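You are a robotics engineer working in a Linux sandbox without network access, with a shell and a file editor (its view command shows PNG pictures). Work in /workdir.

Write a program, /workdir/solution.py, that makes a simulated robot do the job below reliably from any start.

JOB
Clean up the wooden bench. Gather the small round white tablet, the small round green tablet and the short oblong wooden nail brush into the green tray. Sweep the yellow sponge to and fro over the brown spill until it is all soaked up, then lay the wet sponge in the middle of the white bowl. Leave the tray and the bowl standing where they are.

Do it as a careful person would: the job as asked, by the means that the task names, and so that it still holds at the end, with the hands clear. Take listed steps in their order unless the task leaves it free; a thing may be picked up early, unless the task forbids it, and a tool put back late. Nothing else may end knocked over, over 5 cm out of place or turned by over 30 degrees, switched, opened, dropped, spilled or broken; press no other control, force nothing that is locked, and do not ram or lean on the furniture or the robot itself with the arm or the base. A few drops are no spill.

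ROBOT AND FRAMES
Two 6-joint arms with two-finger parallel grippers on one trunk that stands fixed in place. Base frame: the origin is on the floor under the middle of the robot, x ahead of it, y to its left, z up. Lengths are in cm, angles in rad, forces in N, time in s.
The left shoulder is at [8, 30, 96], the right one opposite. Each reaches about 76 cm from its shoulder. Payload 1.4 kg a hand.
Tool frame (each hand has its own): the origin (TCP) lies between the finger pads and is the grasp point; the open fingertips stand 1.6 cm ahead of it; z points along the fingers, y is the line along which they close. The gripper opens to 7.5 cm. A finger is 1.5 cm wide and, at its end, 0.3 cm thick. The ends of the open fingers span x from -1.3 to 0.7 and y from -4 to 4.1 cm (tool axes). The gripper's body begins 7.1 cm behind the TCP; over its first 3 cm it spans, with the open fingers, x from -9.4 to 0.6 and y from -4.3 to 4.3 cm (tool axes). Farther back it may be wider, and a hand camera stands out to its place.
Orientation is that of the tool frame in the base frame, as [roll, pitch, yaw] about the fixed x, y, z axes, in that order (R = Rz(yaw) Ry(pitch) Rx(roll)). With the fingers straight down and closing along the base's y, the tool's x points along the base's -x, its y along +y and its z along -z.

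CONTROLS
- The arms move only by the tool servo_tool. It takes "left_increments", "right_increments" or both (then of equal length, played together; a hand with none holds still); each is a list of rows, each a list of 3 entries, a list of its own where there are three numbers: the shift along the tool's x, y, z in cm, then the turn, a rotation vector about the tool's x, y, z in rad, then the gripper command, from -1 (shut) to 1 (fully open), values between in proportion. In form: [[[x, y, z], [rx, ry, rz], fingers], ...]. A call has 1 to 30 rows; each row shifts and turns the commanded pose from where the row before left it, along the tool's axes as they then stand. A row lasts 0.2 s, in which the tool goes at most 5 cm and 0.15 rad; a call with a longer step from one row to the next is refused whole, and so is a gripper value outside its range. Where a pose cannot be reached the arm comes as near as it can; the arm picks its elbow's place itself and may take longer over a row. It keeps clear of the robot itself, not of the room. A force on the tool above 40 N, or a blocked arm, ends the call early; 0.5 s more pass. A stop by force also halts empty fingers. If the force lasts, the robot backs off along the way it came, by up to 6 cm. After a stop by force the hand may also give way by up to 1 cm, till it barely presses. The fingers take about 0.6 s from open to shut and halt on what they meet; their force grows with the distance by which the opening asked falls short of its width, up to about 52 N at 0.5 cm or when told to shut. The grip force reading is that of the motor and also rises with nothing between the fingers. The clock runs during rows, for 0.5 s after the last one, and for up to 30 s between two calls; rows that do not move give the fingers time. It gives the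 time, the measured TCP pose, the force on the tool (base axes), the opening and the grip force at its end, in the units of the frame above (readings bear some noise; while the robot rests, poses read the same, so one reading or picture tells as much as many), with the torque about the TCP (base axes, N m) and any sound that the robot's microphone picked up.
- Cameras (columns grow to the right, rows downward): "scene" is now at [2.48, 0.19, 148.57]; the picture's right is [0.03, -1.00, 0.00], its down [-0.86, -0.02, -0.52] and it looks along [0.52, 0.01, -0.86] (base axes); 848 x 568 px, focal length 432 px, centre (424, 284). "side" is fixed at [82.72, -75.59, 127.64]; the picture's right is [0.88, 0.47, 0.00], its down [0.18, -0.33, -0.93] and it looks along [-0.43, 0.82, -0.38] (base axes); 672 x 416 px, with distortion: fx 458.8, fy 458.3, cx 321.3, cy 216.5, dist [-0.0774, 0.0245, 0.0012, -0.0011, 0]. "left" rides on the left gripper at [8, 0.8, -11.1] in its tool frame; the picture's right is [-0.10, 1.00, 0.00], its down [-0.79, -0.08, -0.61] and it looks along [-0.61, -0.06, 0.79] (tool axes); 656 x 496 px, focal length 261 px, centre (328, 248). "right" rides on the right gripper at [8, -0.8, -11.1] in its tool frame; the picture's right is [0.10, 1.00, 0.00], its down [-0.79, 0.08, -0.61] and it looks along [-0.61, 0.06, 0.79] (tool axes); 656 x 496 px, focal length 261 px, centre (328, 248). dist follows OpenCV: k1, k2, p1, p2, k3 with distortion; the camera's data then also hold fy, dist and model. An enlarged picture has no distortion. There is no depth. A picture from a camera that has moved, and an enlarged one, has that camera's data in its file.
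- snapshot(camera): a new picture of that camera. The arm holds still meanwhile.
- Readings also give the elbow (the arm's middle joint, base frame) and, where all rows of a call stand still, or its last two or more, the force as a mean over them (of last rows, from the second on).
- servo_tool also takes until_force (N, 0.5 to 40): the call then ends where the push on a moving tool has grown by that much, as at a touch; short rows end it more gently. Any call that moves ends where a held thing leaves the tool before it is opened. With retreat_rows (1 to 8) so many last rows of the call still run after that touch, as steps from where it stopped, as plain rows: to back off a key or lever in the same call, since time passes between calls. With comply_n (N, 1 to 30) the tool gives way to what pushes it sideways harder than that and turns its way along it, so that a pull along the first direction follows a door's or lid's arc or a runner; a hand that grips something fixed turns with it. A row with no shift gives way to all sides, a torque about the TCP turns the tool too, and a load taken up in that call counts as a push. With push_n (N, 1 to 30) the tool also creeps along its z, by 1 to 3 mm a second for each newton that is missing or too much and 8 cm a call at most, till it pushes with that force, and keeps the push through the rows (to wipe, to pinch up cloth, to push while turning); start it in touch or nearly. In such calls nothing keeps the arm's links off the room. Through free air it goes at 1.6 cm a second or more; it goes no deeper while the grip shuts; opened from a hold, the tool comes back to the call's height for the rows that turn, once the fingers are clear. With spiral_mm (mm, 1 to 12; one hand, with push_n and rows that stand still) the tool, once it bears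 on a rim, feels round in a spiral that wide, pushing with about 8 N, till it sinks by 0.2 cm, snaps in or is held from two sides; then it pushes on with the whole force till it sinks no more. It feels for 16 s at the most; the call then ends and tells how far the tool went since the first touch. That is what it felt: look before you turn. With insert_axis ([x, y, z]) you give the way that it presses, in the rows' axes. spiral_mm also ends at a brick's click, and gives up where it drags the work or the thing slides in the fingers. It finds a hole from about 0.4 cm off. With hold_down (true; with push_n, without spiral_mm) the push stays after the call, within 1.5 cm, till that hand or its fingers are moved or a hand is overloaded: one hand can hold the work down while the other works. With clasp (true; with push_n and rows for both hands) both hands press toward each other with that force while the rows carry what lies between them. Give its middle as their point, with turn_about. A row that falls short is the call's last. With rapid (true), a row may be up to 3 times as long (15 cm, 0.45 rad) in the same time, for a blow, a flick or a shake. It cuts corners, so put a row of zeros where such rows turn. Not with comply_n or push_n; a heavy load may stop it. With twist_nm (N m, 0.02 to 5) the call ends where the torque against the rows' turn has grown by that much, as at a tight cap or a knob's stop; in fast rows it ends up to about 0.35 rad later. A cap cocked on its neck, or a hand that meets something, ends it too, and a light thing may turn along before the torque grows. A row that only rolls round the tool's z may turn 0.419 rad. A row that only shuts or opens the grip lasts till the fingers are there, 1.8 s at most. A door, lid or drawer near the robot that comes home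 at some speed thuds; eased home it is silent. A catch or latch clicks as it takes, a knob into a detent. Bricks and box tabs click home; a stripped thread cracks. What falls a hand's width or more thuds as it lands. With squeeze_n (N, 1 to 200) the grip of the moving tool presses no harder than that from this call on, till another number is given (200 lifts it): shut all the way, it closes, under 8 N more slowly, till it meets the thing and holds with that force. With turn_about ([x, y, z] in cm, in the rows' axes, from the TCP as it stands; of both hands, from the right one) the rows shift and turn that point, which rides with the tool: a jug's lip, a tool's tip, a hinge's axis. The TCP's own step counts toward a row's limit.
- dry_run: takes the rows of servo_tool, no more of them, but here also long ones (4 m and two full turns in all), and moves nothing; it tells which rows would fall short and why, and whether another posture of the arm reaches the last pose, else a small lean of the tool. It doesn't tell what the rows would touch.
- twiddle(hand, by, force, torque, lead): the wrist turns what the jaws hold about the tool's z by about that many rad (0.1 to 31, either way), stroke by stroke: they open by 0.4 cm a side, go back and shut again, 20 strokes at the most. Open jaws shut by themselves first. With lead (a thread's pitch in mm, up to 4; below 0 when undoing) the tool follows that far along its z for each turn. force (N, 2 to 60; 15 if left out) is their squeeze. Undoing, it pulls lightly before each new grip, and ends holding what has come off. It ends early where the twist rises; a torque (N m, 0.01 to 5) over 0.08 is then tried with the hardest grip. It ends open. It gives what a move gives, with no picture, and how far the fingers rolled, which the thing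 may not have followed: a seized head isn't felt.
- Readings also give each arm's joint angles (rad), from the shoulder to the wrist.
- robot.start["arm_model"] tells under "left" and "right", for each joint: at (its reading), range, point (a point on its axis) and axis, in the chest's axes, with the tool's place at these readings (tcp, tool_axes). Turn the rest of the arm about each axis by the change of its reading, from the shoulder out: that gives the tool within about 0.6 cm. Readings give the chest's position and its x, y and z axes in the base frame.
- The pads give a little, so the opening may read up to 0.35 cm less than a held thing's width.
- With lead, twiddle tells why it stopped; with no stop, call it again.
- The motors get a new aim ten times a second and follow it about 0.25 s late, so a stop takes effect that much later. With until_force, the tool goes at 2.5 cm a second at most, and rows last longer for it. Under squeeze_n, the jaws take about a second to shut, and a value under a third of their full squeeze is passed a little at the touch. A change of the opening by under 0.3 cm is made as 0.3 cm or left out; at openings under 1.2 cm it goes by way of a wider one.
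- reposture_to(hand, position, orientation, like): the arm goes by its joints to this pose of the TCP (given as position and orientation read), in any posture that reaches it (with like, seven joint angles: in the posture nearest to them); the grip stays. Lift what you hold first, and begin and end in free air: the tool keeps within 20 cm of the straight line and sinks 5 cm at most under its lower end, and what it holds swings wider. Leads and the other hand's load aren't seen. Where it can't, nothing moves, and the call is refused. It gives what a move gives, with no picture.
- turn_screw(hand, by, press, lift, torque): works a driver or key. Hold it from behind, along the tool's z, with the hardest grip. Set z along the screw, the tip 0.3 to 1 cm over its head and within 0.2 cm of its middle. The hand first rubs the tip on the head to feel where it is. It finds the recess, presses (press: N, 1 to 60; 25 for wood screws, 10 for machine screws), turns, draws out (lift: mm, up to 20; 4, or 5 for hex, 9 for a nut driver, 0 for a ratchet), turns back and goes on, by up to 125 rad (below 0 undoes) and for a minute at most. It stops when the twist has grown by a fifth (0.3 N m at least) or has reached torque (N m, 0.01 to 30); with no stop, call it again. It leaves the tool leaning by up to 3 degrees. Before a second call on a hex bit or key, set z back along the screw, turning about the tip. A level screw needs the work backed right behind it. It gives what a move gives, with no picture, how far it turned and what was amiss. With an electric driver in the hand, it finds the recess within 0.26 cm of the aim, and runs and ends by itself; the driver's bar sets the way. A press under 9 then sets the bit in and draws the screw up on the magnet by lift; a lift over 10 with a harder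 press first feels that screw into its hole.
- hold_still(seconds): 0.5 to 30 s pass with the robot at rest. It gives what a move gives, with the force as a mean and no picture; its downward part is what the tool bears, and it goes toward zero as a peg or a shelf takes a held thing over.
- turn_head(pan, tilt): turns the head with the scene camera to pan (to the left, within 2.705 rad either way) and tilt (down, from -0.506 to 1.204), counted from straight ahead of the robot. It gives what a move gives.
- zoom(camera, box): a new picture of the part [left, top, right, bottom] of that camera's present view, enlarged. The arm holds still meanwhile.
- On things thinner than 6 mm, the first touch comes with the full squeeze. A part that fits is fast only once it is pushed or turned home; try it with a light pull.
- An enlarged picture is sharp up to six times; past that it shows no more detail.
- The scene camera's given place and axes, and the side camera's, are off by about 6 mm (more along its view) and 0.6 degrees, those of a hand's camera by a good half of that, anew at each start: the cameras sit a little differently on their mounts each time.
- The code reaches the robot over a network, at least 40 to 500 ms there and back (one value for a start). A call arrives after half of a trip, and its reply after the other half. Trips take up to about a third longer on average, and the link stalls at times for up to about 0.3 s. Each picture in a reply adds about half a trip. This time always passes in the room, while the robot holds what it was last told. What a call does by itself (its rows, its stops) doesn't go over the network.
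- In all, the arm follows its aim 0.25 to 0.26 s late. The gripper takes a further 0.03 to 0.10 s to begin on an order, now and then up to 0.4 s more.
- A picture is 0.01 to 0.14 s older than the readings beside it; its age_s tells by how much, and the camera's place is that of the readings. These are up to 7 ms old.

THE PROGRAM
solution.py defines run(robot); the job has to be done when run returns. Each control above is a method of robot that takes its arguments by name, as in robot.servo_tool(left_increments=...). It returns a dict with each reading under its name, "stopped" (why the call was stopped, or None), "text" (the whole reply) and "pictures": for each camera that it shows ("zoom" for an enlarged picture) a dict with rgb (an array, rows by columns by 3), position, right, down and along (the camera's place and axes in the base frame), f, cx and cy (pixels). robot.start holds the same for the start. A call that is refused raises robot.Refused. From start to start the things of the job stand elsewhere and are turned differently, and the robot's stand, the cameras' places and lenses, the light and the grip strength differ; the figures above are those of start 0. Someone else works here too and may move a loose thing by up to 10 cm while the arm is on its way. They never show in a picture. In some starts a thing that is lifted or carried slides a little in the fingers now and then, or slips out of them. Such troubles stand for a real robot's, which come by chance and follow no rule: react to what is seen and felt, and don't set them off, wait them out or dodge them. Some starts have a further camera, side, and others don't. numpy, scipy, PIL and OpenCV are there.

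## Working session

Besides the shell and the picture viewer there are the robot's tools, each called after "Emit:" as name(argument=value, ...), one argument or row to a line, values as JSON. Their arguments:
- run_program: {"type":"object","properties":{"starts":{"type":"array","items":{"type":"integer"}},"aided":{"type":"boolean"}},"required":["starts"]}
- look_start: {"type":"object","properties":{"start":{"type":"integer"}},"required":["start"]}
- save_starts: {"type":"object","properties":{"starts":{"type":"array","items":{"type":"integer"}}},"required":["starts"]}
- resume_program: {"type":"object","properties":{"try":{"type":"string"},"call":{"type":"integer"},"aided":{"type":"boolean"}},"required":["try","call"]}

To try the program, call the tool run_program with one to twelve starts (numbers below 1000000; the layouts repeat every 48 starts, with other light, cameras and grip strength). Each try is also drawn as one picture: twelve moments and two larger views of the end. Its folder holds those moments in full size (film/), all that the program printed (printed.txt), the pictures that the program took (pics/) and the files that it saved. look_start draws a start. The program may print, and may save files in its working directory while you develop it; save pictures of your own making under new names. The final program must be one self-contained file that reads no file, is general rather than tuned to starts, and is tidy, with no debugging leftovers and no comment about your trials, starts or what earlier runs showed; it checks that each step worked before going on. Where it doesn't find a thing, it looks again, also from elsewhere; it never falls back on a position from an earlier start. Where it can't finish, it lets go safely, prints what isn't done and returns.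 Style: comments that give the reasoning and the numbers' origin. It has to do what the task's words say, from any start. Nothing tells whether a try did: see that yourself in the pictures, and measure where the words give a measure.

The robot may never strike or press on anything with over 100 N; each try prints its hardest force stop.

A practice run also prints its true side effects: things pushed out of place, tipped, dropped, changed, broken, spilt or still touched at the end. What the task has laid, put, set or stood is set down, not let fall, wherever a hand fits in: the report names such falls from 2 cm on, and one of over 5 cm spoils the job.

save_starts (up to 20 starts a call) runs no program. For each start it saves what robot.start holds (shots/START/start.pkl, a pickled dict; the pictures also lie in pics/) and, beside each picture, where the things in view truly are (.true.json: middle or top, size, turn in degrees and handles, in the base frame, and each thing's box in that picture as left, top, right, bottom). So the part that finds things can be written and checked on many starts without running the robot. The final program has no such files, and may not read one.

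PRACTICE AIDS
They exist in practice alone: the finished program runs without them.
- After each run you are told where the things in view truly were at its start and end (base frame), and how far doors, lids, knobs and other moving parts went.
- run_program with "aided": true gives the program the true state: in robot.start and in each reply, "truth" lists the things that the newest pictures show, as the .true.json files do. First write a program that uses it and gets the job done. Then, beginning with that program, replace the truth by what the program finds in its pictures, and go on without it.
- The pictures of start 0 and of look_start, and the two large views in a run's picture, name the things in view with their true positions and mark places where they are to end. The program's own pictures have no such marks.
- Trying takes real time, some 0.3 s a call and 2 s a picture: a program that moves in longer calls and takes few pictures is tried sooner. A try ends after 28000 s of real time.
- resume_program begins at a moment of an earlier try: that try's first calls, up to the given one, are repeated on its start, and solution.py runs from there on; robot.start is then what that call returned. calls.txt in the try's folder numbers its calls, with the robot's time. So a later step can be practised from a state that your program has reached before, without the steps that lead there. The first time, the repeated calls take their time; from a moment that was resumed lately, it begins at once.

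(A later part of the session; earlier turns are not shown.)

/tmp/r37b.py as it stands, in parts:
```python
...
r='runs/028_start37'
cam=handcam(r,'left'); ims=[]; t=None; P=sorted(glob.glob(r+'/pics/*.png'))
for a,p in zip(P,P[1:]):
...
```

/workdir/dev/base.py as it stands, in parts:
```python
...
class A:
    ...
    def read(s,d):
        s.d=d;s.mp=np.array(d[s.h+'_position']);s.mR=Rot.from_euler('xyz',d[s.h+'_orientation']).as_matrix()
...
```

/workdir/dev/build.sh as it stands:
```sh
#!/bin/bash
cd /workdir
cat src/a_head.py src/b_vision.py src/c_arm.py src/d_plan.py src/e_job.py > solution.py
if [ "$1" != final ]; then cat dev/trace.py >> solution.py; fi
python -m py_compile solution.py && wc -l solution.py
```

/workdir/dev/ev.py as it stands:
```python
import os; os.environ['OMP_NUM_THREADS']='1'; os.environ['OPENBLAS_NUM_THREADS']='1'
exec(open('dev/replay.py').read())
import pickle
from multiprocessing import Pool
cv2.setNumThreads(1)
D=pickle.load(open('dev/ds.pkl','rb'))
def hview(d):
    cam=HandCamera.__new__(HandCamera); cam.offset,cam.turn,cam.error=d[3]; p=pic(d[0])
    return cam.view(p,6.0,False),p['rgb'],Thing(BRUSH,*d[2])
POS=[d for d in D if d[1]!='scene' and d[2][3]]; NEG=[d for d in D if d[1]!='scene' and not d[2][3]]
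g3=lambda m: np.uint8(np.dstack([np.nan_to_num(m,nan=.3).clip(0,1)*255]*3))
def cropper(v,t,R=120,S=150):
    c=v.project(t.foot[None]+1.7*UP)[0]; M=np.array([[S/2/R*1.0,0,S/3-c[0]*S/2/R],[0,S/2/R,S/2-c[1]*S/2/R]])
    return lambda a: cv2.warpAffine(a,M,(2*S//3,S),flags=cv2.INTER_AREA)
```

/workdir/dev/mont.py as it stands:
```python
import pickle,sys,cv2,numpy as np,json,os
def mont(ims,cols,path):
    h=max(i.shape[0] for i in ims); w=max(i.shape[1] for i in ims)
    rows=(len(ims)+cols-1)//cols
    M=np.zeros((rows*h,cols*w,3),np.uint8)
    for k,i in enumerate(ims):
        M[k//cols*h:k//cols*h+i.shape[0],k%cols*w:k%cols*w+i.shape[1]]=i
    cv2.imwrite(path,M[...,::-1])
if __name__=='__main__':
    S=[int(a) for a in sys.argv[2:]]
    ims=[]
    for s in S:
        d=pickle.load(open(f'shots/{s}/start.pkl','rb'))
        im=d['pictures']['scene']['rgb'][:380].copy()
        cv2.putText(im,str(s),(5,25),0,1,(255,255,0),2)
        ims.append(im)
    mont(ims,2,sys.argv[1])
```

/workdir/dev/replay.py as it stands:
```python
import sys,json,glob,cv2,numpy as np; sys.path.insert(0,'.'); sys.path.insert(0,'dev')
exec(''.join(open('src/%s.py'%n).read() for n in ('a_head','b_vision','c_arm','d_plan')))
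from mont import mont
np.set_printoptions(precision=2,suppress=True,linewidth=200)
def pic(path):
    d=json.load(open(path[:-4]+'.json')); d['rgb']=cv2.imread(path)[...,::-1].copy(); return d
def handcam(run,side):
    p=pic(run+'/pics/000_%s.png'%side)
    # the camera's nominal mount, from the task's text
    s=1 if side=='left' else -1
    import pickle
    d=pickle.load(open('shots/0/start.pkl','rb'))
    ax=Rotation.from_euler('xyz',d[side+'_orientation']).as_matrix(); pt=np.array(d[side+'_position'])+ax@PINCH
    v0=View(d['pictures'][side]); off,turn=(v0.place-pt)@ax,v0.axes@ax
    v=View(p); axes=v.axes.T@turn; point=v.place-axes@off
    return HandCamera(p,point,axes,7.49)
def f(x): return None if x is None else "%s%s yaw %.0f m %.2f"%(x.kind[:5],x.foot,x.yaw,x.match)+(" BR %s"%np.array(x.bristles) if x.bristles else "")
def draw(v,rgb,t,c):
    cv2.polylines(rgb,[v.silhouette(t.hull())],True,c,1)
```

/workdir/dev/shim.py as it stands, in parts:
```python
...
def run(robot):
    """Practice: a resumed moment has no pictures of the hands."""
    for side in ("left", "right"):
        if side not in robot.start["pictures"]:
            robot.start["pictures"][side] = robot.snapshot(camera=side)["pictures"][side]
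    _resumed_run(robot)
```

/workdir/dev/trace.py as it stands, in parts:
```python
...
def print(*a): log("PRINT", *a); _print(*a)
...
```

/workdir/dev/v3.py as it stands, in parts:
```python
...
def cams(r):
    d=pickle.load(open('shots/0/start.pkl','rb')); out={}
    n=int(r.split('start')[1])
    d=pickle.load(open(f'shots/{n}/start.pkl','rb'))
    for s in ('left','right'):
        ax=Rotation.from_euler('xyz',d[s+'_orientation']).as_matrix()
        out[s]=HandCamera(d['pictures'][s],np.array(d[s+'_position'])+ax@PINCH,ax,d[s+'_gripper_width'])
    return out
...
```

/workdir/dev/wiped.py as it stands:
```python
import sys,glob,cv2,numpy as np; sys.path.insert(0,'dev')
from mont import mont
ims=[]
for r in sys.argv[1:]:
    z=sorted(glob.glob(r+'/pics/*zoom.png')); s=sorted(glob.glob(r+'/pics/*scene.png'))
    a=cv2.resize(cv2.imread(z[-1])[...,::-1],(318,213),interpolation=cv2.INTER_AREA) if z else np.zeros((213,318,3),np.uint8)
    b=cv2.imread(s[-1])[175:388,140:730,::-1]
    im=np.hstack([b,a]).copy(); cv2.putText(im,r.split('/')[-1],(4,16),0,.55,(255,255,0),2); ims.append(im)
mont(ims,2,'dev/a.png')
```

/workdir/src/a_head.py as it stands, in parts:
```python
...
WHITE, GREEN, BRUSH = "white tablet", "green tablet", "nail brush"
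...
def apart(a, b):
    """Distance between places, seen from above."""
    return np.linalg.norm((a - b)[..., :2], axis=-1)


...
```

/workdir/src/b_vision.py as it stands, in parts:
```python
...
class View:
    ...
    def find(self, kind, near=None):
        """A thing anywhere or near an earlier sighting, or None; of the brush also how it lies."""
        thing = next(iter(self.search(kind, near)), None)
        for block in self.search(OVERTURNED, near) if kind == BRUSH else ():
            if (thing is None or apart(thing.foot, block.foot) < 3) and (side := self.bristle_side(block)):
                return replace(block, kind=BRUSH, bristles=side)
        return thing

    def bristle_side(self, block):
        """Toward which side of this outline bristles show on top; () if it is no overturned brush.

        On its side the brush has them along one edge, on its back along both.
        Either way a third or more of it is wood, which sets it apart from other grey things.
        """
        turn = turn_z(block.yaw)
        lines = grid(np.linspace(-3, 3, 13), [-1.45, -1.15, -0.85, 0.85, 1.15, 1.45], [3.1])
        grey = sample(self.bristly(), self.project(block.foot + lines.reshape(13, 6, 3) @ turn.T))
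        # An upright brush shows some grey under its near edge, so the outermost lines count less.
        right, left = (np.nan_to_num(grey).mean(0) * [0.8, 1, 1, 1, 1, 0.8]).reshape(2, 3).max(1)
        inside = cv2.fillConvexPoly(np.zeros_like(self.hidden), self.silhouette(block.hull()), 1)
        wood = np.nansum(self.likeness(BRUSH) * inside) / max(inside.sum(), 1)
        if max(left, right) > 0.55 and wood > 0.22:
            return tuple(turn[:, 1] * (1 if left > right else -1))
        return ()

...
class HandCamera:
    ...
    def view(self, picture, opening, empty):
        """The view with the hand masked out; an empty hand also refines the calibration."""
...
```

View /workdir/dev/a.png

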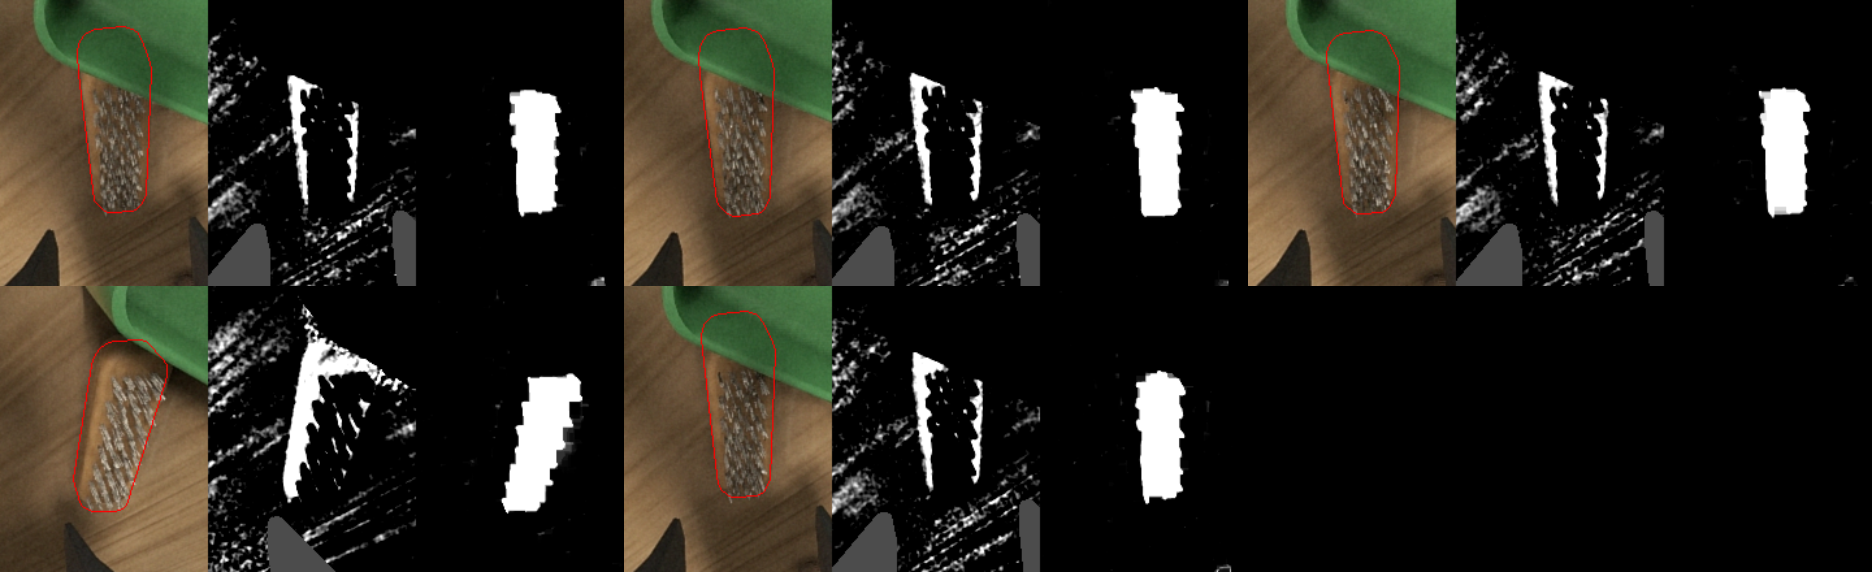

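```bash
cd /workdir && python - <<'E'
import sys; sys.path.insert(0,'dev'); from sub import *
sub(V,'''        Either way a third or more of it is wood, which sets it apart from other grey things.
''','''        Either way about a third of it is wood, which sets it apart from other grey things;
        close up, where roughness does that too, less will do, as when an end is hidden.
''')
sub(V,'''wood > 0.22:''','''wood > (0.1 if self.on_hand else 0.22):''')
E
python /tmp/r37b.py | grep head
cat > /tmp/e8.py <<'E'
exec(open('dev/ev.py').read())
def one(r):
    out=[]; cams={}; n=0
    for p in sorted(glob.glob(r+'/pics/*.png')):
        k=p.split('_')[-1][:-4]
        if '/000_' in p or k not in('left','right'): continue
        if k not in cams: cams[k]=handcam(r,k)
        t=cams[k].view(pic(p),6.5,False).find(BRUSH); n+=1
        if t and t.bristles: out.append((p,f(t)))
    return n,out
R=['runs/027_start37','runs/024_start202']+[r for r in sorted(glob.glob('runs/025*')+glob.glob('runs/022*')) if r[-2:] not in('37','31')]
with Pool() as P: O=P.map(one,R,1)
print(sum(o[0] for o in O),'pictures'); [print(x) for o in O for x in o[1]]
E
time python /tmp/e8.py
```

```text
222_left.png head nail [54.65 19.59 86.  ] yaw 144 m 0.82 BR [ 0.58  0.81 -0.  ] | hand nail [54.42 20.63 86.49] yaw 141 m 0.53 BR [-0.63 -0.78  0.  ]
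227_left.png head nail [54.64 19.62 86.  ] yaw 144 m 0.81 BR [ 0.59  0.8  -0.  ] | hand nail [54.42 20.56 86.61] yaw 141 m 0.55 BR [-0.63 -0.78  0.  ]
232_left.png head nail [54.64 19.56 86.  ] yaw 145 m 0.85 BR [ 0.58  0.82 -0.  ] | hand nail [54.54 20.58 86.5 ] yaw 141 m 0.54 BR [-0.63 -0.78  0.  ]
237_left.png head nail [54.69 19.59 86.  ] yaw 145 m 0.83 BR [ 0.58  0.82 -0.  ] | hand nail [56.07 19.66 85.12] yaw 141 m 0.72 BR [ 0.63  0.78 -0.  ]
262_left.png head nail [54.63 19.6  86.  ] yaw 144 m 0.81 BR [-0.58 -0.81  0.  ] | hand nail [54.41 20.65 86.39] yaw 141 m 0.56 BR [-0.63 -0.78  0.  ]multiprocessing.pool.RemoteTraceback: 
"""
Traceback (most recent call last):
  File "/tmp/e8.py", line 7, in one
    if k not in cams: cams[k]=handcam(r,k)
                              ~~~~~~~^^^^^
  File "<string>", line 8, in handcam
  File "<string>", line 6, in pic
FileNotFoundError: [Errno 2] No such file or directory: 'runs/027_start37/pics/000_left.json'
"""

The above exception was the direct cause of the following exception:

Traceback (most recent call last):
  File "/tmp/e8.py", line 12, in <module>
    with Pool() as P: O=P.map(one,R,1)
                        ~~~~~^^^^^^^^^
FileNotFoundError: [Errno 2] No such file or directory: 'runs/027_start37/pics/000_left.json'

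real	1m55.240s
user	3m38.907s
sys	0m3.404s
```

```bash
cd /workdir && sed -i "s/cams\[k\]=handcam(r,k)/cams[k]=handcam(r.replace('027','025'),k)/" /tmp/e8.py && time python /tmp/e8.py
```

```text
351 pictures
('runs/022_start26/pics/112_right.png', 'nail [75.26 11.06 85.94] yaw 61 m 0.49 BR [ 0.87 -0.49 -0.  ]')
('runs/022_start26/pics/117_right.png', 'nail [72.07  9.15 85.82] yaw 62 m 0.45 BR [-0.88  0.47  0.  ]')
('runs/025_start34/pics/141_right.png', 'nail [76.43 14.05 85.9 ] yaw 54 m 0.41 BR [ 0.81 -0.59 -0.  ]')
real	2m6.328s
user	3m47.863s
sys	0m4.652s
```

```bash
cd /workdir && python - <<'E'
import sys; sys.path.insert(0,'dev'); from sub import *
sub(V,'''            if (thing is None or apart(thing.foot, block.foot) < 3) and (side := self.bristle_side(block)):
''','''            side = self.bristle_side(block, expected=near is not None)
            if side and (thing is None or apart(thing.foot, block.foot) < 3):
''')
sub(V,'''def bristle_side(self, block):''','''def bristle_side(self, block, expected):''')
sub(V,'''        close up, where roughness does that too, less will do, as when an end is hidden.
''','''        where it is expected anyway, less will do, since an end may be hidden.
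''')
sub(V,'''(0.1 if self.on_hand else 0.22)''','''(0.1 if expected else 0.22)''')
E
sed -n '/def bristly/,/def from_above/p;/def find/,/def search/p' src/b_vision.py; awk 'length>110' src/*.py; python /tmp/r37b.py | grep head | cut -c1-160; time python /tmp/e8.py
```

```text
    def bristly(self):
        """How much each pixel looks like the brush's tufts: grey, but not green, pink or black."""
        grey = ramp(self.yellow, -0.03, -0.1) * ramp(self.red, -0.33, -0.25) * ramp(self.red, 0.08, 0.02)
        grey = self.filled(grey * ramp(self.light, -1.3, -0.9) * (1 - self.hidden))
        if self.on_hand:
            # Close up they are also rough, by 0.1 or more, unlike the floor and the sheen on the bench.
            rough = self.filled(self.light) + self.filled(-self.light)      # crests less troughs
            grey *= ramp(self.filled(rough), 0.05, 0.1)
        return grey

    def likeness(self, kind):
        """How much each pixel looks like that kind of thing, 0 to 1; NaN where hidden."""
        if kind == BRUSH:
            # Wood on wood: a shade warmer than the bench, which shadow also warms a little.
            warmth = self.red + 0.5 * self.yellow + 0.04 * self.light
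            like = ramp(warmth, 0.02, 0.075) * ramp(warmth, 0.26, 0.18) * ramp(self.red, -0.02, 0.015)
            like = np.where(self.tray_pixels(), self.tinted((0.02, 0.12), 0.45), like)
        elif kind == OVERTURNED:
            # From afar, wood and tufts blend where they meet; close up, filling would spread into shadow.
            like = np.fmax(self.likeness(BRUSH), self.bristly())
            like = like if self.on_hand else self.filled(like)
        elif kind == SPILL:
            # Even a drop is redder by 0.2; the damp mark that wiping leaves, by only 0.05.
            like = ramp(self.red, 0.08, 0.18) * ramp(self.yellow, 0.05, 0.15) * ramp(self.light, 0, -0.3)
        else:
            like = self.tinted(*TINTS[kind])
        if kind == WHITE:       # the black fingers and the grey floor have the same tint, but are darker
            like = like * ramp(self.light, -1.0, -0.6)
        if kind == BOWL:        # likewise; and what lies in the bowl belongs to its silhouette
            like = np.maximum(like * ramp(self.light, -0.6, 0.3), 0.7 * self.tinted(*TINTS[SPONGE]))
        return np.where(self.hidden, np.nan, like)

    def from_above(self, image, area, height, pitch):
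    def find(self, kind, near=None):
        """A thing anywhere or near an earlier sighting, or None; of the brush also how it lies."""
        thing = next(iter(self.search(kind, near)), None)
        for block in self.search(OVERTURNED, near) if kind == BRUSH else ():
            side = self.bristle_side(block, expected=near is not None)
            if side and (thing is None or apart(thing.foot, block.foot) < 3):
                return replace(block, kind=BRUSH, bristles=side)
        return thing

    def bristle_side(self, block, expected):
        """Toward which side of this outline bristles show on top; () if it is no overturned brush.

        On its side the brush has them along one edge, on its back along both.
        Either way about a third of it is wood, which sets it apart from other grey things;
        where it is expected anyway, less will do, since an end may be hidden.
        """
        turn = turn_z(block.yaw)
        lines = grid(np.linspace(-3, 3, 13), [-1.45, -1.15, -0.85, 0.85, 1.15, 1.45], [3.1])
        grey = sample(self.bristly(), self.project(block.foot + lines.reshape(13, 6, 3) @ turn.T))
        # An upright brush shows some grey under its near edge, so the outermost lines count less.
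        right, left = (np.nan_to_num(grey).mean(0) * [0.8, 1, 1, 1, 1, 0.8]).reshape(2, 3).max(1)
        inside = cv2.fillConvexPoly(np.zeros_like(self.hidden), self.silhouette(block.hull()), 1)
        wood = np.nansum(self.likeness(BRUSH) * inside) / max(inside.sum(), 1)
        if max(left, right) > 0.55 and wood > (0.1 if expected else 0.22):
            return tuple(turn[:, 1] * (1 if left > right else -1))
        return ()

    def search(self, kind, near, within=14.0):
222_left.png head nail [54.65 19.59 86.  ] yaw 144 m 0.82 BR [ 0.58  0.81 -0.  ] | hand nail [54.42 20.63 86.49] yaw 141 m 0.53 BR [-0.63 -0.78  0.  ]
227_left.png head nail [54.64 19.62 86.  ] yaw 144 m 0.81 BR [ 0.59  0.8  -0.  ] | hand nail [54.42 20.56 86.61] yaw 141 m 0.55 BR [-0.63 -0.78  0.  ]
232_left.png head nail [54.64 19.56 86.  ] yaw 145 m 0.85 BR [ 0.58  0.82 -0.  ] | hand nail [54.54 20.58 86.5 ] yaw 141 m 0.54 BR [-0.63 -0.78  0.  ]
237_left.png head nail [54.69 19.59 86.  ] yaw 145 m 0.83 BR [ 0.58  0.82 -0.  ] | hand nail [56.07 19.66 85.12] yaw 141 m 0.72 BR [ 0.63  0.78 -0.  ]
262_left.png head nail [54.63 19.6  86.  ] yaw 144 m 0.81 BR [-0.58 -0.81  0.  ] | hand nail [54.41 20.65 86.39] yaw 141 m 0.56 BR [-0.63 -0.78  0.  ]
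351 pictures
real	2m11.612s
user	4m1.575s
sys	0m4.654s
```

```bash
cd /workdir && dev/build.sh final && awk 'length>110' solution.py | wc -l && grep -nE "truth|open\(|imwrite|pickle|trace|_log|print\(" solution.py; cp solution.py dev/final_v3.py && diff dev/final_v2.py solution.py
```

```text
1302 solution.py
0
1298:            print(f"Starting over, as {trouble}.")
1302:        print(f"Not done: {task}.")
226c226,231
<         return self.filled(grey * ramp(self.light, -1.3, -0.9) * (1 - self.hidden))
---
>         grey = self.filled(grey * ramp(self.light, -1.3, -0.9) * (1 - self.hidden))
>         if self.on_hand:
>             # Close up they are also rough, by 0.1 or more, unlike the floor and the sheen on the bench.
>             rough = self.filled(self.light) + self.filled(-self.light)      # crests less troughs
>             grey *= ramp(self.filled(rough), 0.05, 0.1)
>         return grey
236c241,243
<             like = self.filled(np.fmax(self.likeness(BRUSH), self.bristly()))
---
>             # From afar, wood and tufts blend where they meet; close up, filling would spread into shadow.
>             like = np.fmax(self.likeness(BRUSH), self.bristly())
>             like = like if self.on_hand else self.filled(like)
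326c333,334
<             if (thing is None or apart(thing.foot, block.foot) < 3) and (side := self.bristle_side(block)):
---
>             side = self.bristle_side(block, expected=near is not None)
>             if side and (thing is None or apart(thing.foot, block.foot) < 3):
330c338
<     def bristle_side(self, block):
---
>     def bristle_side(self, block, expected):
334c342,343
<         Either way a third or more of it is wood, which sets it apart from other grey things.
---
>         Either way about a third of it is wood, which sets it apart from other grey things;
>         where it is expected anyway, less will do, since an end may be hidden.
343c352
<         if max(left, right) > 0.55 and wood > 0.22:
---
>         if max(left, right) > 0.55 and wood > (0.1 if expected else 0.22):
877c886
< ATTEMPTS = 8            # at each thing, before it is left undone
---
> ATTEMPTS = 14           # at each thing, before it is left undone; a fall and righting it take up to four
```

Emit:
run_program(
  starts=[1],
)

```text
start 1: the simulator could not run this start; take another
```

Emit:
run_program(
  starts=[42,43,44,45,46,47],
)

```text
start 42: the program ran to its end; ended at 211 s after 116 calls; force stops 0; side effects: none; picture: runs/030_start42/film.png
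truly, at the start (base frame, cm): descaling tablet middle [44.5, -4.1, 86.6], turned -1.0 degrees; peg tray top [51.6, 32.9, 86.4], turned 65.0 degrees; toilet tablet middle [51.6, -5.2, 86.6], turned -71.0 degrees; nail brush middle [52.2, 4.5, 87.7], turned 133.0 degrees; cleaning sponge middle [57.0, -25.0, 87.7]; manicure bowl top [44.2, -36.4, 86.4], turned -88.0 degrees; manicure bowl middle [44.2, -36.4, 88.3], turned -88.0 degrees; peg tray middle [51.6, 32.9, 89.0], turned 65.0 degrees; right bench top drawer middle [58.8, -23.0, 73.6], slid to 0.0 (shut 0.0, open 34.3); right bench second drawer middle [58.7, -23.0, 59.3], slid to 0.0 (shut 0.0, open 34.3)
truly, at the end (base frame, cm): descaling tablet middle [49.1, 27.2, 87.0], turned 37.0 degrees; peg tray top [51.8, 32.9, 86.4], turned 65.0 degrees; toilet tablet middle [54.1, 38.4, 87.0], turned -16.0 degrees; nail brush middle [52.0, 32.5, 88.1], turned -179.0 degrees; cleaning sponge middle [44.2, -36.6, 88.8]; manicure bowl top [44.2, -36.4, 86.4], turned -88.0 degrees; manicure bowl middle [44.2, -36.4, 88.3], turned -88.0 degrees; peg tray middle [51.8, 32.9, 89.0], turned 65.0 degrees
truly, parts that move: right bench top drawer slides from 0 (shut) to 343 (open) mm: 0 at the start, 0 to 0 on the way, 0 at the end; right bench second drawer slides from 0 (shut) to 343 (open) mm: 0 at the start, 0 to 0 on the way, 0 at the end; hair dryer slide switch slides from 0 (shut) to 24 (open) mm: 0 at the start, 0 to 0 on the way, 0 at the end

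start 43: the program ran to its end; ended at 236 s after 133 calls; force stops 0; side effects: none; picture: runs/030_start43/film.png
truly, at the start (base frame, cm): descaling tablet middle [44.3, -5.3, 86.6], turned 119.0 degrees; peg tray top [50.8, 28.8, 86.4], turned -155.0 degrees; toilet tablet middle [60.2, 5.9, 86.6], turned -9.0 degrees; nail brush middle [45.1, 5.1, 87.7], turned 110.0 degrees; cleaning sponge middle [57.0, -20.0, 87.7]; manicure bowl middle [45.0, -36.0, 88.3], turned 77.0 degrees; peg tray middle [50.8, 28.8, 89.0], turned -155.0 degrees; right bench top drawer middle [58.8, -18.0, 73.6], slid to 0.0 (shut 0.0, open 34.3); right bench second drawer middle [58.7, -18.0, 59.3], slid to 0.0 (shut 0.0, open 34.3); bench cupboard right door middle [41.9, 27.1, 45.8], turned to 0.0 degrees (shut 0.0, open 100.0); wax spatula middle [75.0, 23.5, 86.1], turned -94.0 degrees
truly, at the end (base frame, cm): descaling tablet middle [45.7, 26.7, 87.0], turned 159.0 degrees; peg tray top [50.8, 28.8, 86.4], turned -156.0 degrees; toilet tablet middle [56.4, 31.5, 87.0], turned 10.0 degrees; nail brush middle [51.7, 27.5, 88.1], turned 106.0 degrees; cleaning sponge middle [45.1, -36.1, 88.8]; manicure bowl top [45.0, -36.0, 86.4], turned 77.0 degrees; manicure bowl middle [45.0, -36.0, 88.3], turned 77.0 degrees; peg tray middle [50.8, 28.8, 89.0], turned -156.0 degrees
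truly, parts that move: right bench top drawer slides from 0 (shut) to 343 (open) mm: 0 at the start, 0 to 0 on the way, 0 at the end; right bench second drawer slides from 0 (shut) to 343 (open) mm: 0 at the start, 0 to 0 on the way, 0 at the end; bench cupboard right door turns from 0 (shut) to 100 (open) degrees: 0 at the start, 0 to 0 on the way, 0 at the end; brush washer button button slides from 0 (shut) to 3 (open) mm: -0 at the start, -0 to -0 on the way, -0 at the end; wax warmer dial turns from 0 (shut) to 180 (open) degrees: 0 at the start, 0 to 0 on the way, 0 at the end; hair dryer slide switch slides from 0 (shut) to 24 (open) mm: 0 at the start, 0 to 0 on the way, 0 at the end

start 44: the program ran to its end; ended at 255 s after 165 calls; force stops 0; side effects: none; picture: runs/030_start44/film.png
truly, at the start (base frame, cm): descaling tablet middle [44.1, 2.2, 86.6], turned -42.0 degrees; peg tray top [51.8, 26.9, 86.4], turned 83.0 degrees; toilet tablet middle [50.9, 7.5, 86.6], turned -53.0 degrees; nail brush middle [53.7, -0.3, 87.7], turned -172.0 degrees; cleaning sponge middle [57.0, -25.0, 87.7]; manicure bowl top [56.7, -41.7, 86.4], turned 105.0 degrees; manicure bowl middle [56.7, -41.7, 88.3], turned 105.0 degrees; peg tray middle [51.8, 26.9, 89.0], turned 83.0 degrees; right bench top drawer middle [58.8, -23.0, 73.6], slid to 0.0 (shut 0.0, open 34.3); right bench second drawer middle [58.7, -23.0, 59.3], slid to 0.0 (shut 0.0, open 34.3); curd soap bar middle [79.5, -37.0, 87.3], turned -86.0 degrees; face cloth middle [78.3, -14.2, 86.3], its own corners [[67.6, -4.5, 86.5], [68.4, -24.2, 86.3], [88.3, -23.5, 86.3], [87.5, -3.8, 86.4]], 100% lying open; bench cupboard right door middle [41.9, 22.1, 45.8], turned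 to 0.0 degrees (shut 0.0, open 100.0)
truly, at the end (base frame, cm): descaling tablet middle [51.7, 21.3, 87.0], turned -53.0 degrees; peg tray top [51.8, 26.9, 86.4], turned 83.0 degrees; toilet tablet middle [52.5, 32.8, 87.0], turned -29.0 degrees; nail brush middle [52.8, 26.7, 88.1], turned 177.0 degrees; cleaning sponge middle [56.7, -41.9, 88.7]; manicure bowl top [56.7, -41.7, 86.4], turned 105.0 degrees; manicure bowl middle [56.7, -41.7, 88.3], turned 105.0 degrees; peg tray middle [51.8, 26.9, 89.0], turned 83.0 degrees
truly, parts that move: right bench top drawer slides from 0 (shut) to 343 (open) mm: 0 at the start, 0 to 0 on the way, 0 at the end; right bench second drawer slides from 0 (shut) to 343 (open) mm: 0 at the start, 0 to 0 on the way, 0 at the end; bench cupboard right door turns from 0 (shut) to 100 (open) degrees: 0 at the start, 0 to 0 on the way, 0 at the end; wax warmer dial turns from 0 (shut) to 180 (open) degrees: 0 at the start, 0 to 0 on the way, 0 at the end; hair dryer slide switch slides from 0 (shut) to 24 (open) mm: 0 at the start, 0 to 0 on the way, 0 at the end

start 45: the program ran to its end; ended at 211 s after 131 calls; force stops 0; side effects: none; picture: runs/030_start45/film.png
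truly, at the start (base frame, cm): descaling tablet middle [41.0, -5.2, 86.6], turned 161.0 degrees; peg tray top [44.7, 24.3, 86.4], turned 76.0 degrees; toilet tablet middle [63.7, 1.5, 86.6], turned 8.0 degrees; nail brush middle [42.3, 4.6, 87.7], turned 17.0 degrees; cleaning sponge middle [52.0, -25.0, 87.7]; peg tray middle [44.7, 24.3, 89.0], turned 76.0 degrees; manicure bowl middle [49.9, -39.6, 88.3], turned -81.0 degrees; right bench top drawer middle [53.8, -23.0, 73.6], slid to 0.0 (shut 0.0, open 34.3); rinsing beaker middle [71.0, 33.0, 91.0], turned -90.0 degrees; wax spatula middle [70.0, 18.5, 86.1], turned -94.0 degrees; right bench second drawer middle [53.7, -23.0, 59.3], slid to 0.0 (shut 0.0, open 34.3); measuring jug middle [69.6, 47.3, 92.0], turned -80.0 degrees; curd soap bar middle [74.5, -37.0, 87.3], turned -86.0 degrees; face cloth middle [73.3, -14.2, 86.3], its own corners [[62.6, -4.5, 86.5], [63.4, -24.2, 86.3], [83.3, -23.5, 86.3], [82.5, -3.8, 86.4]], 100% lying open; blush brush middle [73.9, 10.6, 87.4], turned -85.0 degrees; wax pot middle [79.2, 29.4, 89.8], turned -110.0 degrees
truly, at the end (base frame, cm): descaling tablet middle [42.8, 18.3, 87.0], turned -169.0 degrees; peg tray top [44.8, 24.3, 86.4], turned 75.0 degrees; toilet tablet middle [46.3, 30.5, 87.0], turned 1.0 degrees; nail brush middle [44.5, 24.2, 88.1], turned -14.0 degrees; cleaning sponge middle [49.9, -39.7, 88.8]; manicure bowl top [49.9, -39.6, 86.4], turned -81.0 degrees; manicure bowl middle [49.9, -39.6, 88.3], turned -81.0 degrees; peg tray middle [44.8, 24.3, 89.0], turned 75.0 degrees
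truly, parts that move: right bench top drawer slides from 0 (shut) to 343 (open) mm: 0 at the start, 0 to 0 on the way, 0 at the end; right bench second drawer slides from 0 (shut) to 343 (open) mm: 0 at the start, 0 to 0 on the way, 0 at the end; bench cupboard right door turns from 0 (shut) to 100 (open) degrees: 0 at the start, 0 to 0 on the way, 0 at the end; brush washer button button slides from 0 (shut) to 3 (open) mm: -0 at the start, -0 to -0 on the way, -0 at the end; wax warmer dial turns from 0 (shut) to 180 (open) degrees: 0 at the start, 0 to 0 on the way, 0 at the end; hair dryer slide switch slides from 0 (shut) to 24 (open) mm: 0 at the start, 0 to 0 on the way, 0 at the end

start 46: the program ran to its end; ended at 223 s after 119 calls; force stops 0; side effects: none; picture: runs/030_start46/film.png
truly, at the start (base frame, cm): descaling tablet middle [35.5, -16.1, 86.6], turned 13.0 degrees; peg tray top [48.0, 29.8, 86.4], turned 90.0 degrees; toilet tablet middle [50.8, 0.3, 86.6], turned -5.0 degrees; nail brush middle [45.6, 8.7, 87.7], turned 118.0 degrees; cleaning sponge middle [52.0, -20.0, 87.7]; peg tray middle [48.0, 29.8, 89.0], turned 90.0 degrees; manicure bowl middle [57.4, -37.5, 88.3], turned -91.0 degrees; right bench top drawer middle [53.8, -18.0, 73.6], slid to 0.0 (shut 0.0, open 34.3); wax spatula middle [70.0, 23.5, 86.1], turned -94.0 degrees; rinsing beaker middle [71.0, 38.0, 91.0], turned -90.0 degrees; right bench second drawer middle [53.7, -18.0, 59.3], slid to 0.0 (shut 0.0, open 34.3); curd soap bar middle [74.5, -32.0, 87.3], turned -86.0 degrees; blush brush middle [73.9, 15.6, 87.4], turned -85.0 degrees; measuring jug middle [69.6, 52.3, 92.0], turned -80.0 degrees; wax pot middle [79.2, 34.4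, 89.8], turned -110.0 degrees; face cloth middle [73.3, -9.2, 86.3], its own corners [[62.6, 0.5, 86.5], [63.4, -19.2, 86.3], [83.3, -18.5, 86.3], [82.5, 1.2, 86.4]], 100% lying open
truly, at the end (base frame, cm): descaling tablet middle [48.1, 23.8, 87.0], turned 54.0 degrees; peg tray top [48.0, 29.8, 86.4], turned 90.0 degrees; toilet tablet middle [48.1, 35.7, 87.0], turned 9.0 degrees; nail brush middle [48.0, 29.7, 88.1], turned -179.0 degrees; cleaning sponge middle [57.8, -37.2, 89.1]; peg tray middle [48.0, 29.8, 89.0], turned 90.0 degrees; manicure bowl middle [57.4, -37.5, 88.3], turned -91.0 degrees
truly, parts that move: right bench top drawer slides from 0 (shut) to 343 (open) mm: 0 at the start, 0 to 0 on the way, 0 at the end; right bench second drawer slides from 0 (shut) to 343 (open) mm: 0 at the start, 0 to 0 on the way, 0 at the end; wax warmer dial turns from 0 (shut) to 180 (open) degrees: 0 at the start, 0 to 0 on the way, 0 at the end; bench cupboard right door turns from 0 (shut) to 100 (open) degrees: 0 at the start, 0 to 0 on the way, 0 at the end; hair dryer slide switch slides from 0 (shut) to 24 (open) mm: 0 at the start, 0 to 0 on the way, 0 at the end

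start 47: the program ran to its end; ended at 235 s after 138 calls; force stops 0; side effects: none; picture: runs/030_start47/film.png
truly, at the start (base frame, cm): descaling tablet middle [40.8, -18.1, 86.6], turned 120.0 degrees; peg tray top [51.2, 28.9, 86.4], turned -173.0 degrees; toilet tablet middle [67.5, -0.4, 86.6], turned -115.0 degrees; nail brush middle [57.4, -1.3, 87.7], turned 130.0 degrees; cleaning sponge middle [57.0, -25.0, 87.7]; peg tray middle [51.2, 28.9, 89.0], turned -173.0 degrees; manicure bowl middle [52.8, -39.6, 88.3], turned 78.0 degrees; right bench top drawer middle [58.8, -23.0, 73.6], slid to 0.0 (shut 0.0, open 34.3); right bench second drawer middle [58.7, -23.0, 59.3], slid to 0.0 (shut 0.0, open 34.3); rinsing beaker middle [76.0, 33.0, 91.0], turned -90.0 degrees; wax spatula middle [75.0, 18.5, 86.1], turned -94.0 degrees; measuring jug middle [74.6, 47.3, 92.0], turned -80.0 degrees; curd soap bar middle [79.5, -37.0, 87.3], turned -86.0 degrees; face cloth middle [78.3, -14.2, 86.3], its own corners [[67.6, -4.5, 86.5], [68.4, -24.2, 86.3], [88.3, -23.5, 86.3], [87.5, -3.8, 86.4]], 100% lying open; blush brush middle [78.9, 10.6, 87.4], turned -85.0 degrees; wax pot middle [84.2, 29.4, 89.8], turned -110.0 degrees
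truly, at the end (base frame, cm): descaling tablet middle [57.6, 29.8, 87.0], turned 176.0 degrees; peg tray top [51.2, 28.9, 86.4], turned -173.0 degrees; toilet tablet middle [45.0, 28.4, 87.0], turned -73.0 degrees; nail brush middle [51.6, 29.1, 88.1], turned 120.0 degrees; cleaning sponge middle [52.9, -39.5, 88.7]; manicure bowl middle [52.8, -39.6, 88.3], turned 78.0 degrees; peg tray middle [51.2, 28.9, 89.0], turned -173.0 degrees
truly, parts that move: right bench top drawer slides from 0 (shut) to 343 (open) mm: 0 at the start, 0 to 0 on the way, 0 at the end; right bench second drawer slides from 0 (shut) to 343 (open) mm: 0 at the start, 0 to 0 on the way, 0 at the end; wax warmer dial turns from 0 (shut) to 180 (open) degrees: 0 at the start, 0 to 0 on the way, 0 at the end; brush washer button button slides from 0 (shut) to 3 (open) mm: -0 at the start, -0 to -0 on the way, -0 at the end; bench cupboard right door turns from 0 (shut) to 100 (open) degrees: 0 at the start, 0 to 0 on the way, 0 at the end
```

Emit:
run_program(
  starts=[517,1234,2718,4005,7777,31415],
)

```text
start 517: the program ran to its end; ended at 229 s after 133 calls; force stops 0; side effects: none; picture: runs/031_start517/film.png
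truly, at the start (base frame, cm): descaling tablet middle [54.8, 7.0, 86.6], turned 141.0 degrees; peg tray top [50.4, 37.4, 86.4], turned 117.0 degrees; toilet tablet middle [62.3, -2.6, 86.6], turned 163.0 degrees; nail brush middle [46.4, 11.9, 87.7], turned -140.0 degrees; cleaning sponge middle [57.0, -20.0, 87.7]; manicure bowl top [49.4, -36.8, 86.4], turned 5.0 degrees; manicure bowl middle [49.4, -36.8, 88.3], turned 5.0 degrees; peg tray middle [50.4, 37.4, 89.0], turned 117.0 degrees; right bench top drawer middle [58.8, -18.0, 73.6], slid to 0.0 (shut 0.0, open 34.3); right bench second drawer middle [58.7, -18.0, 59.3], slid to 0.0 (shut 0.0, open 34.3); bench cupboard right door middle [41.9, 27.1, 45.8], turned to 0.0 degrees (shut 0.0, open 100.0)
truly, at the end (base frame, cm): descaling tablet middle [47.9, 42.8, 87.0], turned 162.0 degrees; peg tray top [50.6, 37.4, 86.4], turned 118.0 degrees; toilet tablet middle [53.7, 32.0, 87.0], turned -163.0 degrees; nail brush middle [47.4, 37.4, 88.1], turned -177.0 degrees; cleaning sponge middle [49.4, -37.1, 88.8]; manicure bowl top [49.4, -36.8, 86.4], turned 5.0 degrees; manicure bowl middle [49.4, -36.8, 88.3], turned 5.0 degrees; peg tray middle [50.6, 37.4, 89.0], turned 118.0 degrees
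truly, parts that move: right bench top drawer slides from 0 (shut) to 343 (open) mm: 0 at the start, 0 to 0 on the way, 0 at the end; right bench second drawer slides from 0 (shut) to 343 (open) mm: 0 at the start, 0 to 0 on the way, 0 at the end; bench cupboard right door turns from 0 (shut) to 100 (open) degrees: 0 at the start, 0 to 0 on the way, 0 at the end; brush washer button button slides from 0 (shut) to 3 (open) mm: -0 at the start, -0 to -0 on the way, -0 at the end; hair dryer slide switch slides from 0 (shut) to 24 (open) mm: 0 at the start, 0 to 0 on the way, 0 at the end
Starting over, as the white tablet is not where it was.

start 1234: the program ran to its end; ended at 234 s after 127 calls; force stops 0; side effects: none; picture: runs/031_start1234/film.png
truly, at the start (base frame, cm): descaling tablet middle [40.7, 0.3, 86.6], turned 178.0 degrees; peg tray top [44.1, 32.4, 86.4], turned 76.0 degrees; toilet tablet middle [54.2, 11.4, 86.6], turned -32.0 degrees; nail brush middle [40.2, 11.7, 87.7], turned -176.0 degrees; cleaning sponge middle [52.0, -15.0, 87.7]; manicure bowl top [50.4, -29.9, 86.4], turned -90.0 degrees; peg tray middle [44.1, 32.4, 89.0], turned 76.0 degrees; manicure bowl middle [50.4, -29.9, 88.3], turned -90.0 degrees; right bench top drawer middle [53.8, -13.0, 73.6], slid to 0.0 (shut 0.0, open 34.3); wax spatula middle [70.0, 28.5, 86.1], turned -94.0 degrees; rinsing beaker middle [71.0, 43.0, 91.0], turned -90.0 degrees; blush brush middle [73.9, 20.6, 87.4], turned -85.0 degrees; curd soap bar middle [74.5, -27.0, 87.3], turned -86.0 degrees; right bench second drawer middle [53.7, -13.0, 59.3], slid to 0.0 (shut 0.0, open 34.3); powder brush middle [74.0, 12.4, 87.4], turned -85.0 degrees; wax pot middle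 [79.2, 39.4, 89.8], turned -110.0 degrees
truly, at the end (base frame, cm): descaling tablet middle [43.5, 26.4, 87.0], turned -144.0 degrees; peg tray top [44.1, 32.4, 86.4], turned 76.0 degrees; toilet tablet middle [45.7, 38.1, 87.0], turned 3.0 degrees; nail brush middle [44.5, 32.3, 88.1], turned 177.0 degrees; cleaning sponge middle [50.4, -30.2, 88.8]; manicure bowl top [50.4, -29.9, 86.4], turned -90.0 degrees; peg tray middle [44.1, 32.4, 89.0], turned 76.0 degrees; manicure bowl middle [50.4, -29.9, 88.3], turned -90.0 degrees
truly, parts that move: right bench top drawer slides from 0 (shut) to 343 (open) mm: 0 at the start, 0 to 0 on the way, 0 at the end; right bench second drawer slides from 0 (shut) to 343 (open) mm: 0 at the start, 0 to 0 on the way, 0 at the end; bench cupboard right door turns from 0 (shut) to 100 (open) degrees: 0 at the start, 0 to 0 on the way, 0 at the end; brush washer button button slides from 0 (shut) to 3 (open) mm: -0 at the start, -0 to -0 on the way, -0 at the end; wax warmer dial turns from 0 (shut) to 180 (open) degrees: 0 at the start, 0 to 0 on the way, 0 at the end

start 2718: the program ran to its end; ended at 243 s after 134 calls; force stops 0; side effects: none; picture: runs/031_start2718/film.png
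truly, at the start (base frame, cm): descaling tablet middle [41.1, -11.7, 86.6], turned -80.0 degrees; peg tray top [51.0, 30.5, 86.4], turned 57.0 degrees; toilet tablet middle [61.2, -2.5, 86.6], turned 123.0 degrees; nail brush middle [44.4, 5.9, 87.7], turned 61.0 degrees; cleaning sponge middle [57.0, -20.0, 87.7]; manicure bowl top [48.0, -34.8, 86.4], turned -103.0 degrees; peg tray middle [51.0, 30.5, 89.0], turned 57.0 degrees; manicure bowl middle [48.0, -34.8, 88.3], turned -103.0 degrees; wax spatula middle [75.0, 23.5, 86.1], turned -94.0 degrees; rinsing beaker middle [76.0, 38.0, 91.0], turned -90.0 degrees; blush brush middle [78.9, 15.6, 87.4], turned -85.0 degrees; measuring jug middle [74.6, 52.3, 92.0], turned -80.0 degrees; wax pot middle [84.2, 34.4, 89.8], turned -110.0 degrees; right bench top drawer middle [58.8, -18.0, 73.6], slid to 0.0 (shut 0.0, open 34.3); powder brush middle [79.0, 7.4, 87.4], turned -85.0 degrees; right bench second drawer middle [58.7, -18.0, 59.3], slid to 0.0 (shut 0.0, open 34.3)
truly, at the end (base frame, cm): descaling tablet middle [54.7, 34.1, 87.0], turned -32.0 degrees; peg tray top [51.2, 30.5, 86.4], turned 57.0 degrees; toilet tablet middle [48.4, 26.0, 87.0], turned 155.0 degrees; nail brush middle [47.6, 32.0, 88.1], turned -133.0 degrees; cleaning sponge middle [48.1, -35.1, 88.8]; manicure bowl top [48.0, -34.8, 86.4], turned -103.0 degrees; manicure bowl middle [48.0, -34.8, 88.3], turned -103.0 degrees; peg tray middle [51.2, 30.5, 89.0], turned 57.0 degrees
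truly, parts that move: right bench top drawer slides from 0 (shut) to 343 (open) mm: 0 at the start, 0 to 0 on the way, 0 at the end; right bench second drawer slides from 0 (shut) to 343 (open) mm: 0 at the start, 0 to 0 on the way, 0 at the end; bench cupboard right door turns from 0 (shut) to 100 (open) degrees: 0 at the start, 0 to 0 on the way, 0 at the end; hair dryer slide switch slides from 0 (shut) to 24 (open) mm: 0 at the start, 0 to 0 on the way, 0 at the end

start 4005: the program ran to its end; ended at 218 s after 125 calls; force stops 0; side effects: none; picture: runs/031_start4005/film.png
truly, at the start (base frame, cm): descaling tablet middle [44.4, -15.2, 86.6], turned -174.0 degrees; peg tray top [51.5, 31.7, 86.4], turned -116.0 degrees; toilet tablet middle [56.8, 0.9, 86.6], turned 13.0 degrees; nail brush middle [50.3, 3.9, 87.7], turned -99.0 degrees; cleaning sponge middle [57.0, -20.0, 87.7]; manicure bowl top [54.1, -36.2, 86.4], turned 112.0 degrees; manicure bowl middle [54.1, -36.2, 88.3], turned 112.0 degrees; peg tray middle [51.5, 31.7, 89.0], turned -116.0 degrees; right bench top drawer middle [58.8, -18.0, 73.6], slid to 0.0 (shut 0.0, open 34.3); right bench second drawer middle [58.7, -18.0, 59.3], slid to 0.0 (shut 0.0, open 34.3); curd soap bar middle [79.5, -32.0, 87.3], turned -86.0 degrees; face cloth middle [78.3, -9.2, 86.3], its own corners [[67.6, 0.5, 86.5], [68.4, -19.2, 86.3], [88.3, -18.5, 86.3], [87.5, 1.2, 86.4]], 100% lying open; bench cupboard right door middle [41.9, 27.1, 45.8], turned to 0.0 degrees (shut 0.0, open 100.0)
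truly, at the end (base frame, cm): descaling tablet middle [49.1, 26.1, 87.0], turned -124.0 degrees; peg tray top [51.6, 31.7, 86.4], turned -116.0 degrees; toilet tablet middle [54.0, 36.7, 87.0], turned 77.0 degrees; nail brush middle [48.8, 31.3, 88.1], turned 180.0 degrees; cleaning sponge middle [54.1, -36.1, 88.7]; manicure bowl top [54.1, -36.2, 86.4], turned 112.0 degrees; manicure bowl middle [54.1, -36.2, 88.3], turned 112.0 degrees; peg tray middle [51.6, 31.7, 89.0], turned -116.0 degrees
truly, parts that move: right bench top drawer slides from 0 (shut) to 343 (open) mm: 0 at the start, 0 to 0 on the way, 0 at the end; right bench second drawer slides from 0 (shut) to 343 (open) mm: 0 at the start, 0 to 0 on the way, 0 at the end; bench cupboard right door turns from 0 (shut) to 100 (open) degrees: 0 at the start, 0 to 0 on the way, 0 at the end

start 7777: the program ran to its end; ended at 242 s after 130 calls; force stops 0; side effects: none; picture: runs/031_start7777/film.png
truly, at the start (base frame, cm): descaling tablet middle [39.5, -6.6, 86.6], turned -62.0 degrees; toilet tablet middle [58.5, 7.3, 86.6], turned -72.0 degrees; nail brush middle [45.8, 14.9, 87.7], turned -3.0 degrees; cleaning sponge middle [52.0, -15.0, 87.7]; manicure bowl top [49.0, -30.8, 86.4], turned 122.0 degrees; peg tray middle [47.0, 40.0, 89.0], turned -178.0 degrees; manicure bowl middle [49.0, -30.8, 88.3], turned 122.0 degrees; wax spatula middle [70.0, 28.5, 86.1], turned -94.0 degrees; right bench top drawer middle [53.8, -13.0, 73.6], slid to 0.0 (shut 0.0, open 34.3); rinsing beaker middle [71.0, 43.0, 91.0], turned -90.0 degrees; blush brush middle [73.9, 20.6, 87.4], turned -85.0 degrees; powder brush middle [74.0, 12.4, 87.4], turned -85.0 degrees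; wax pot middle [79.2, 39.4, 89.8], turned -110.0 degrees; measuring jug middle [69.6, 57.3, 92.0], turned -80.0 degrees; right bench second drawer middle [53.7, -13.0, 59.3], slid to 0.0 (shut 0.0, open 34.3); bench cupboard right door middle [36.9, 32.1, 45.8], turned to 0.0 degrees (shut 0.0, open 100.0)
truly, at the end (base frame, cm): descaling tablet middle [41.2, 39.1, 87.0], turned -2.0 degrees; peg tray top [47.0, 40.0, 86.4], turned -178.0 degrees; toilet tablet middle [53.0, 40.1, 87.0], turned -31.0 degrees; nail brush middle [47.3, 39.2, 88.1], turned 73.0 degrees; cleaning sponge middle [49.1, -31.0, 88.8]; manicure bowl top [49.0, -30.8, 86.4], turned 122.0 degrees; peg tray middle [47.0, 40.0, 89.0], turned -178.0 degrees; manicure bowl middle [49.0, -30.8, 88.3], turned 122.0 degrees
truly, parts that move: right bench top drawer slides from 0 (shut) to 343 (open) mm: 0 at the start, 0 to 0 on the way, 0 at the end; right bench second drawer slides from 0 (shut) to 343 (open) mm: 0 at the start, 0 to 0 on the way, 0 at the end; bench cupboard right door turns from 0 (shut) to 100 (open) degrees: 0 at the start, 0 to 0 on the way, 0 at the end; brush washer button button slides from 0 (shut) to 3 (open) mm: -0 at the start, -0 to -0 on the way, -0 at the end; wax warmer dial turns from 0 (shut) to 180 (open) degrees: 0 at the start, 0 to 0 on the way, 0 at the end

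start 31415: the program ran to its end; ended at 201 s after 123 calls; force stops 0; side effects: none; picture: runs/031_start31415/film.png
truly, at the start (base frame, cm): descaling tablet middle [48.7, 11.8, 86.6], turned -157.0 degrees; peg tray top [51.5, 30.9, 86.4], turned 19.0 degrees; toilet tablet middle [53.8, 10.9, 86.6], turned -170.0 degrees; nail brush middle [42.7, -2.7, 87.7], turned -82.0 degrees; cleaning sponge middle [57.0, -20.0, 87.7]; manicure bowl top [58.0, -36.0, 86.4], turned -104.0 degrees; peg tray middle [51.5, 30.9, 89.0], turned 19.0 degrees; manicure bowl middle [58.0, -36.0, 88.3], turned -104.0 degrees; wax spatula middle [75.0, 23.5, 86.1], turned -94.0 degrees; right bench top drawer middle [58.8, -18.0, 73.6], slid to 0.0 (shut 0.0, open 34.3); rinsing beaker middle [76.0, 38.0, 91.0], turned -90.0 degrees; blush brush middle [78.9, 15.6, 87.4], turned -85.0 degrees; measuring jug middle [74.6, 52.3, 92.0], turned -80.0 degrees; wax pot middle [84.2, 34.4, 89.8], turned -110.0 degrees; powder brush middle [79.0, 7.4, 87.4], turned -85.0 degrees; right bench second drawer middle [58.7, -18.0, 59.3], slid to 0.0 (shut 0.0, open 34.3)
truly, at the end (base frame, cm): descaling tablet middle [45.7, 28.9, 87.0], turned -137.0 degrees; peg tray top [51.5, 30.9, 86.4], turned 19.0 degrees; toilet tablet middle [57.2, 32.4, 87.0], turned -149.0 degrees; nail brush middle [51.3, 30.5, 88.1], turned -44.0 degrees; cleaning sponge middle [58.0, -36.1, 88.8]; manicure bowl top [58.0, -36.0, 86.4], turned -104.0 degrees; peg tray middle [51.5, 30.9, 89.0], turned 19.0 degrees; manicure bowl middle [58.0, -36.0, 88.3], turned -104.0 degrees
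truly, parts that move: right bench top drawer slides from 0 (shut) to 343 (open) mm: 0 at the start, 0 to 0 on the way, 0 at the end; right bench second drawer slides from 0 (shut) to 343 (open) mm: 0 at the start, 0 to 0 on the way, 0 at the end; bench cupboard right door turns from 0 (shut) to 100 (open) degrees: 0 at the start, 0 to 0 on the way, 0 at the end; wax warmer dial turns from 0 (shut) to 180 (open) degrees: 0 at the start, 0 to 0 on the way, 0 at the end; hair dryer slide switch slides from 0 (shut) to 24 (open) mm: 0 at the start, 0 to 0 on the way, 0 at the end
```

```bash
cd /workdir && python dev/wiped.py runs/030* runs/031*
```

```text
(no output)
```

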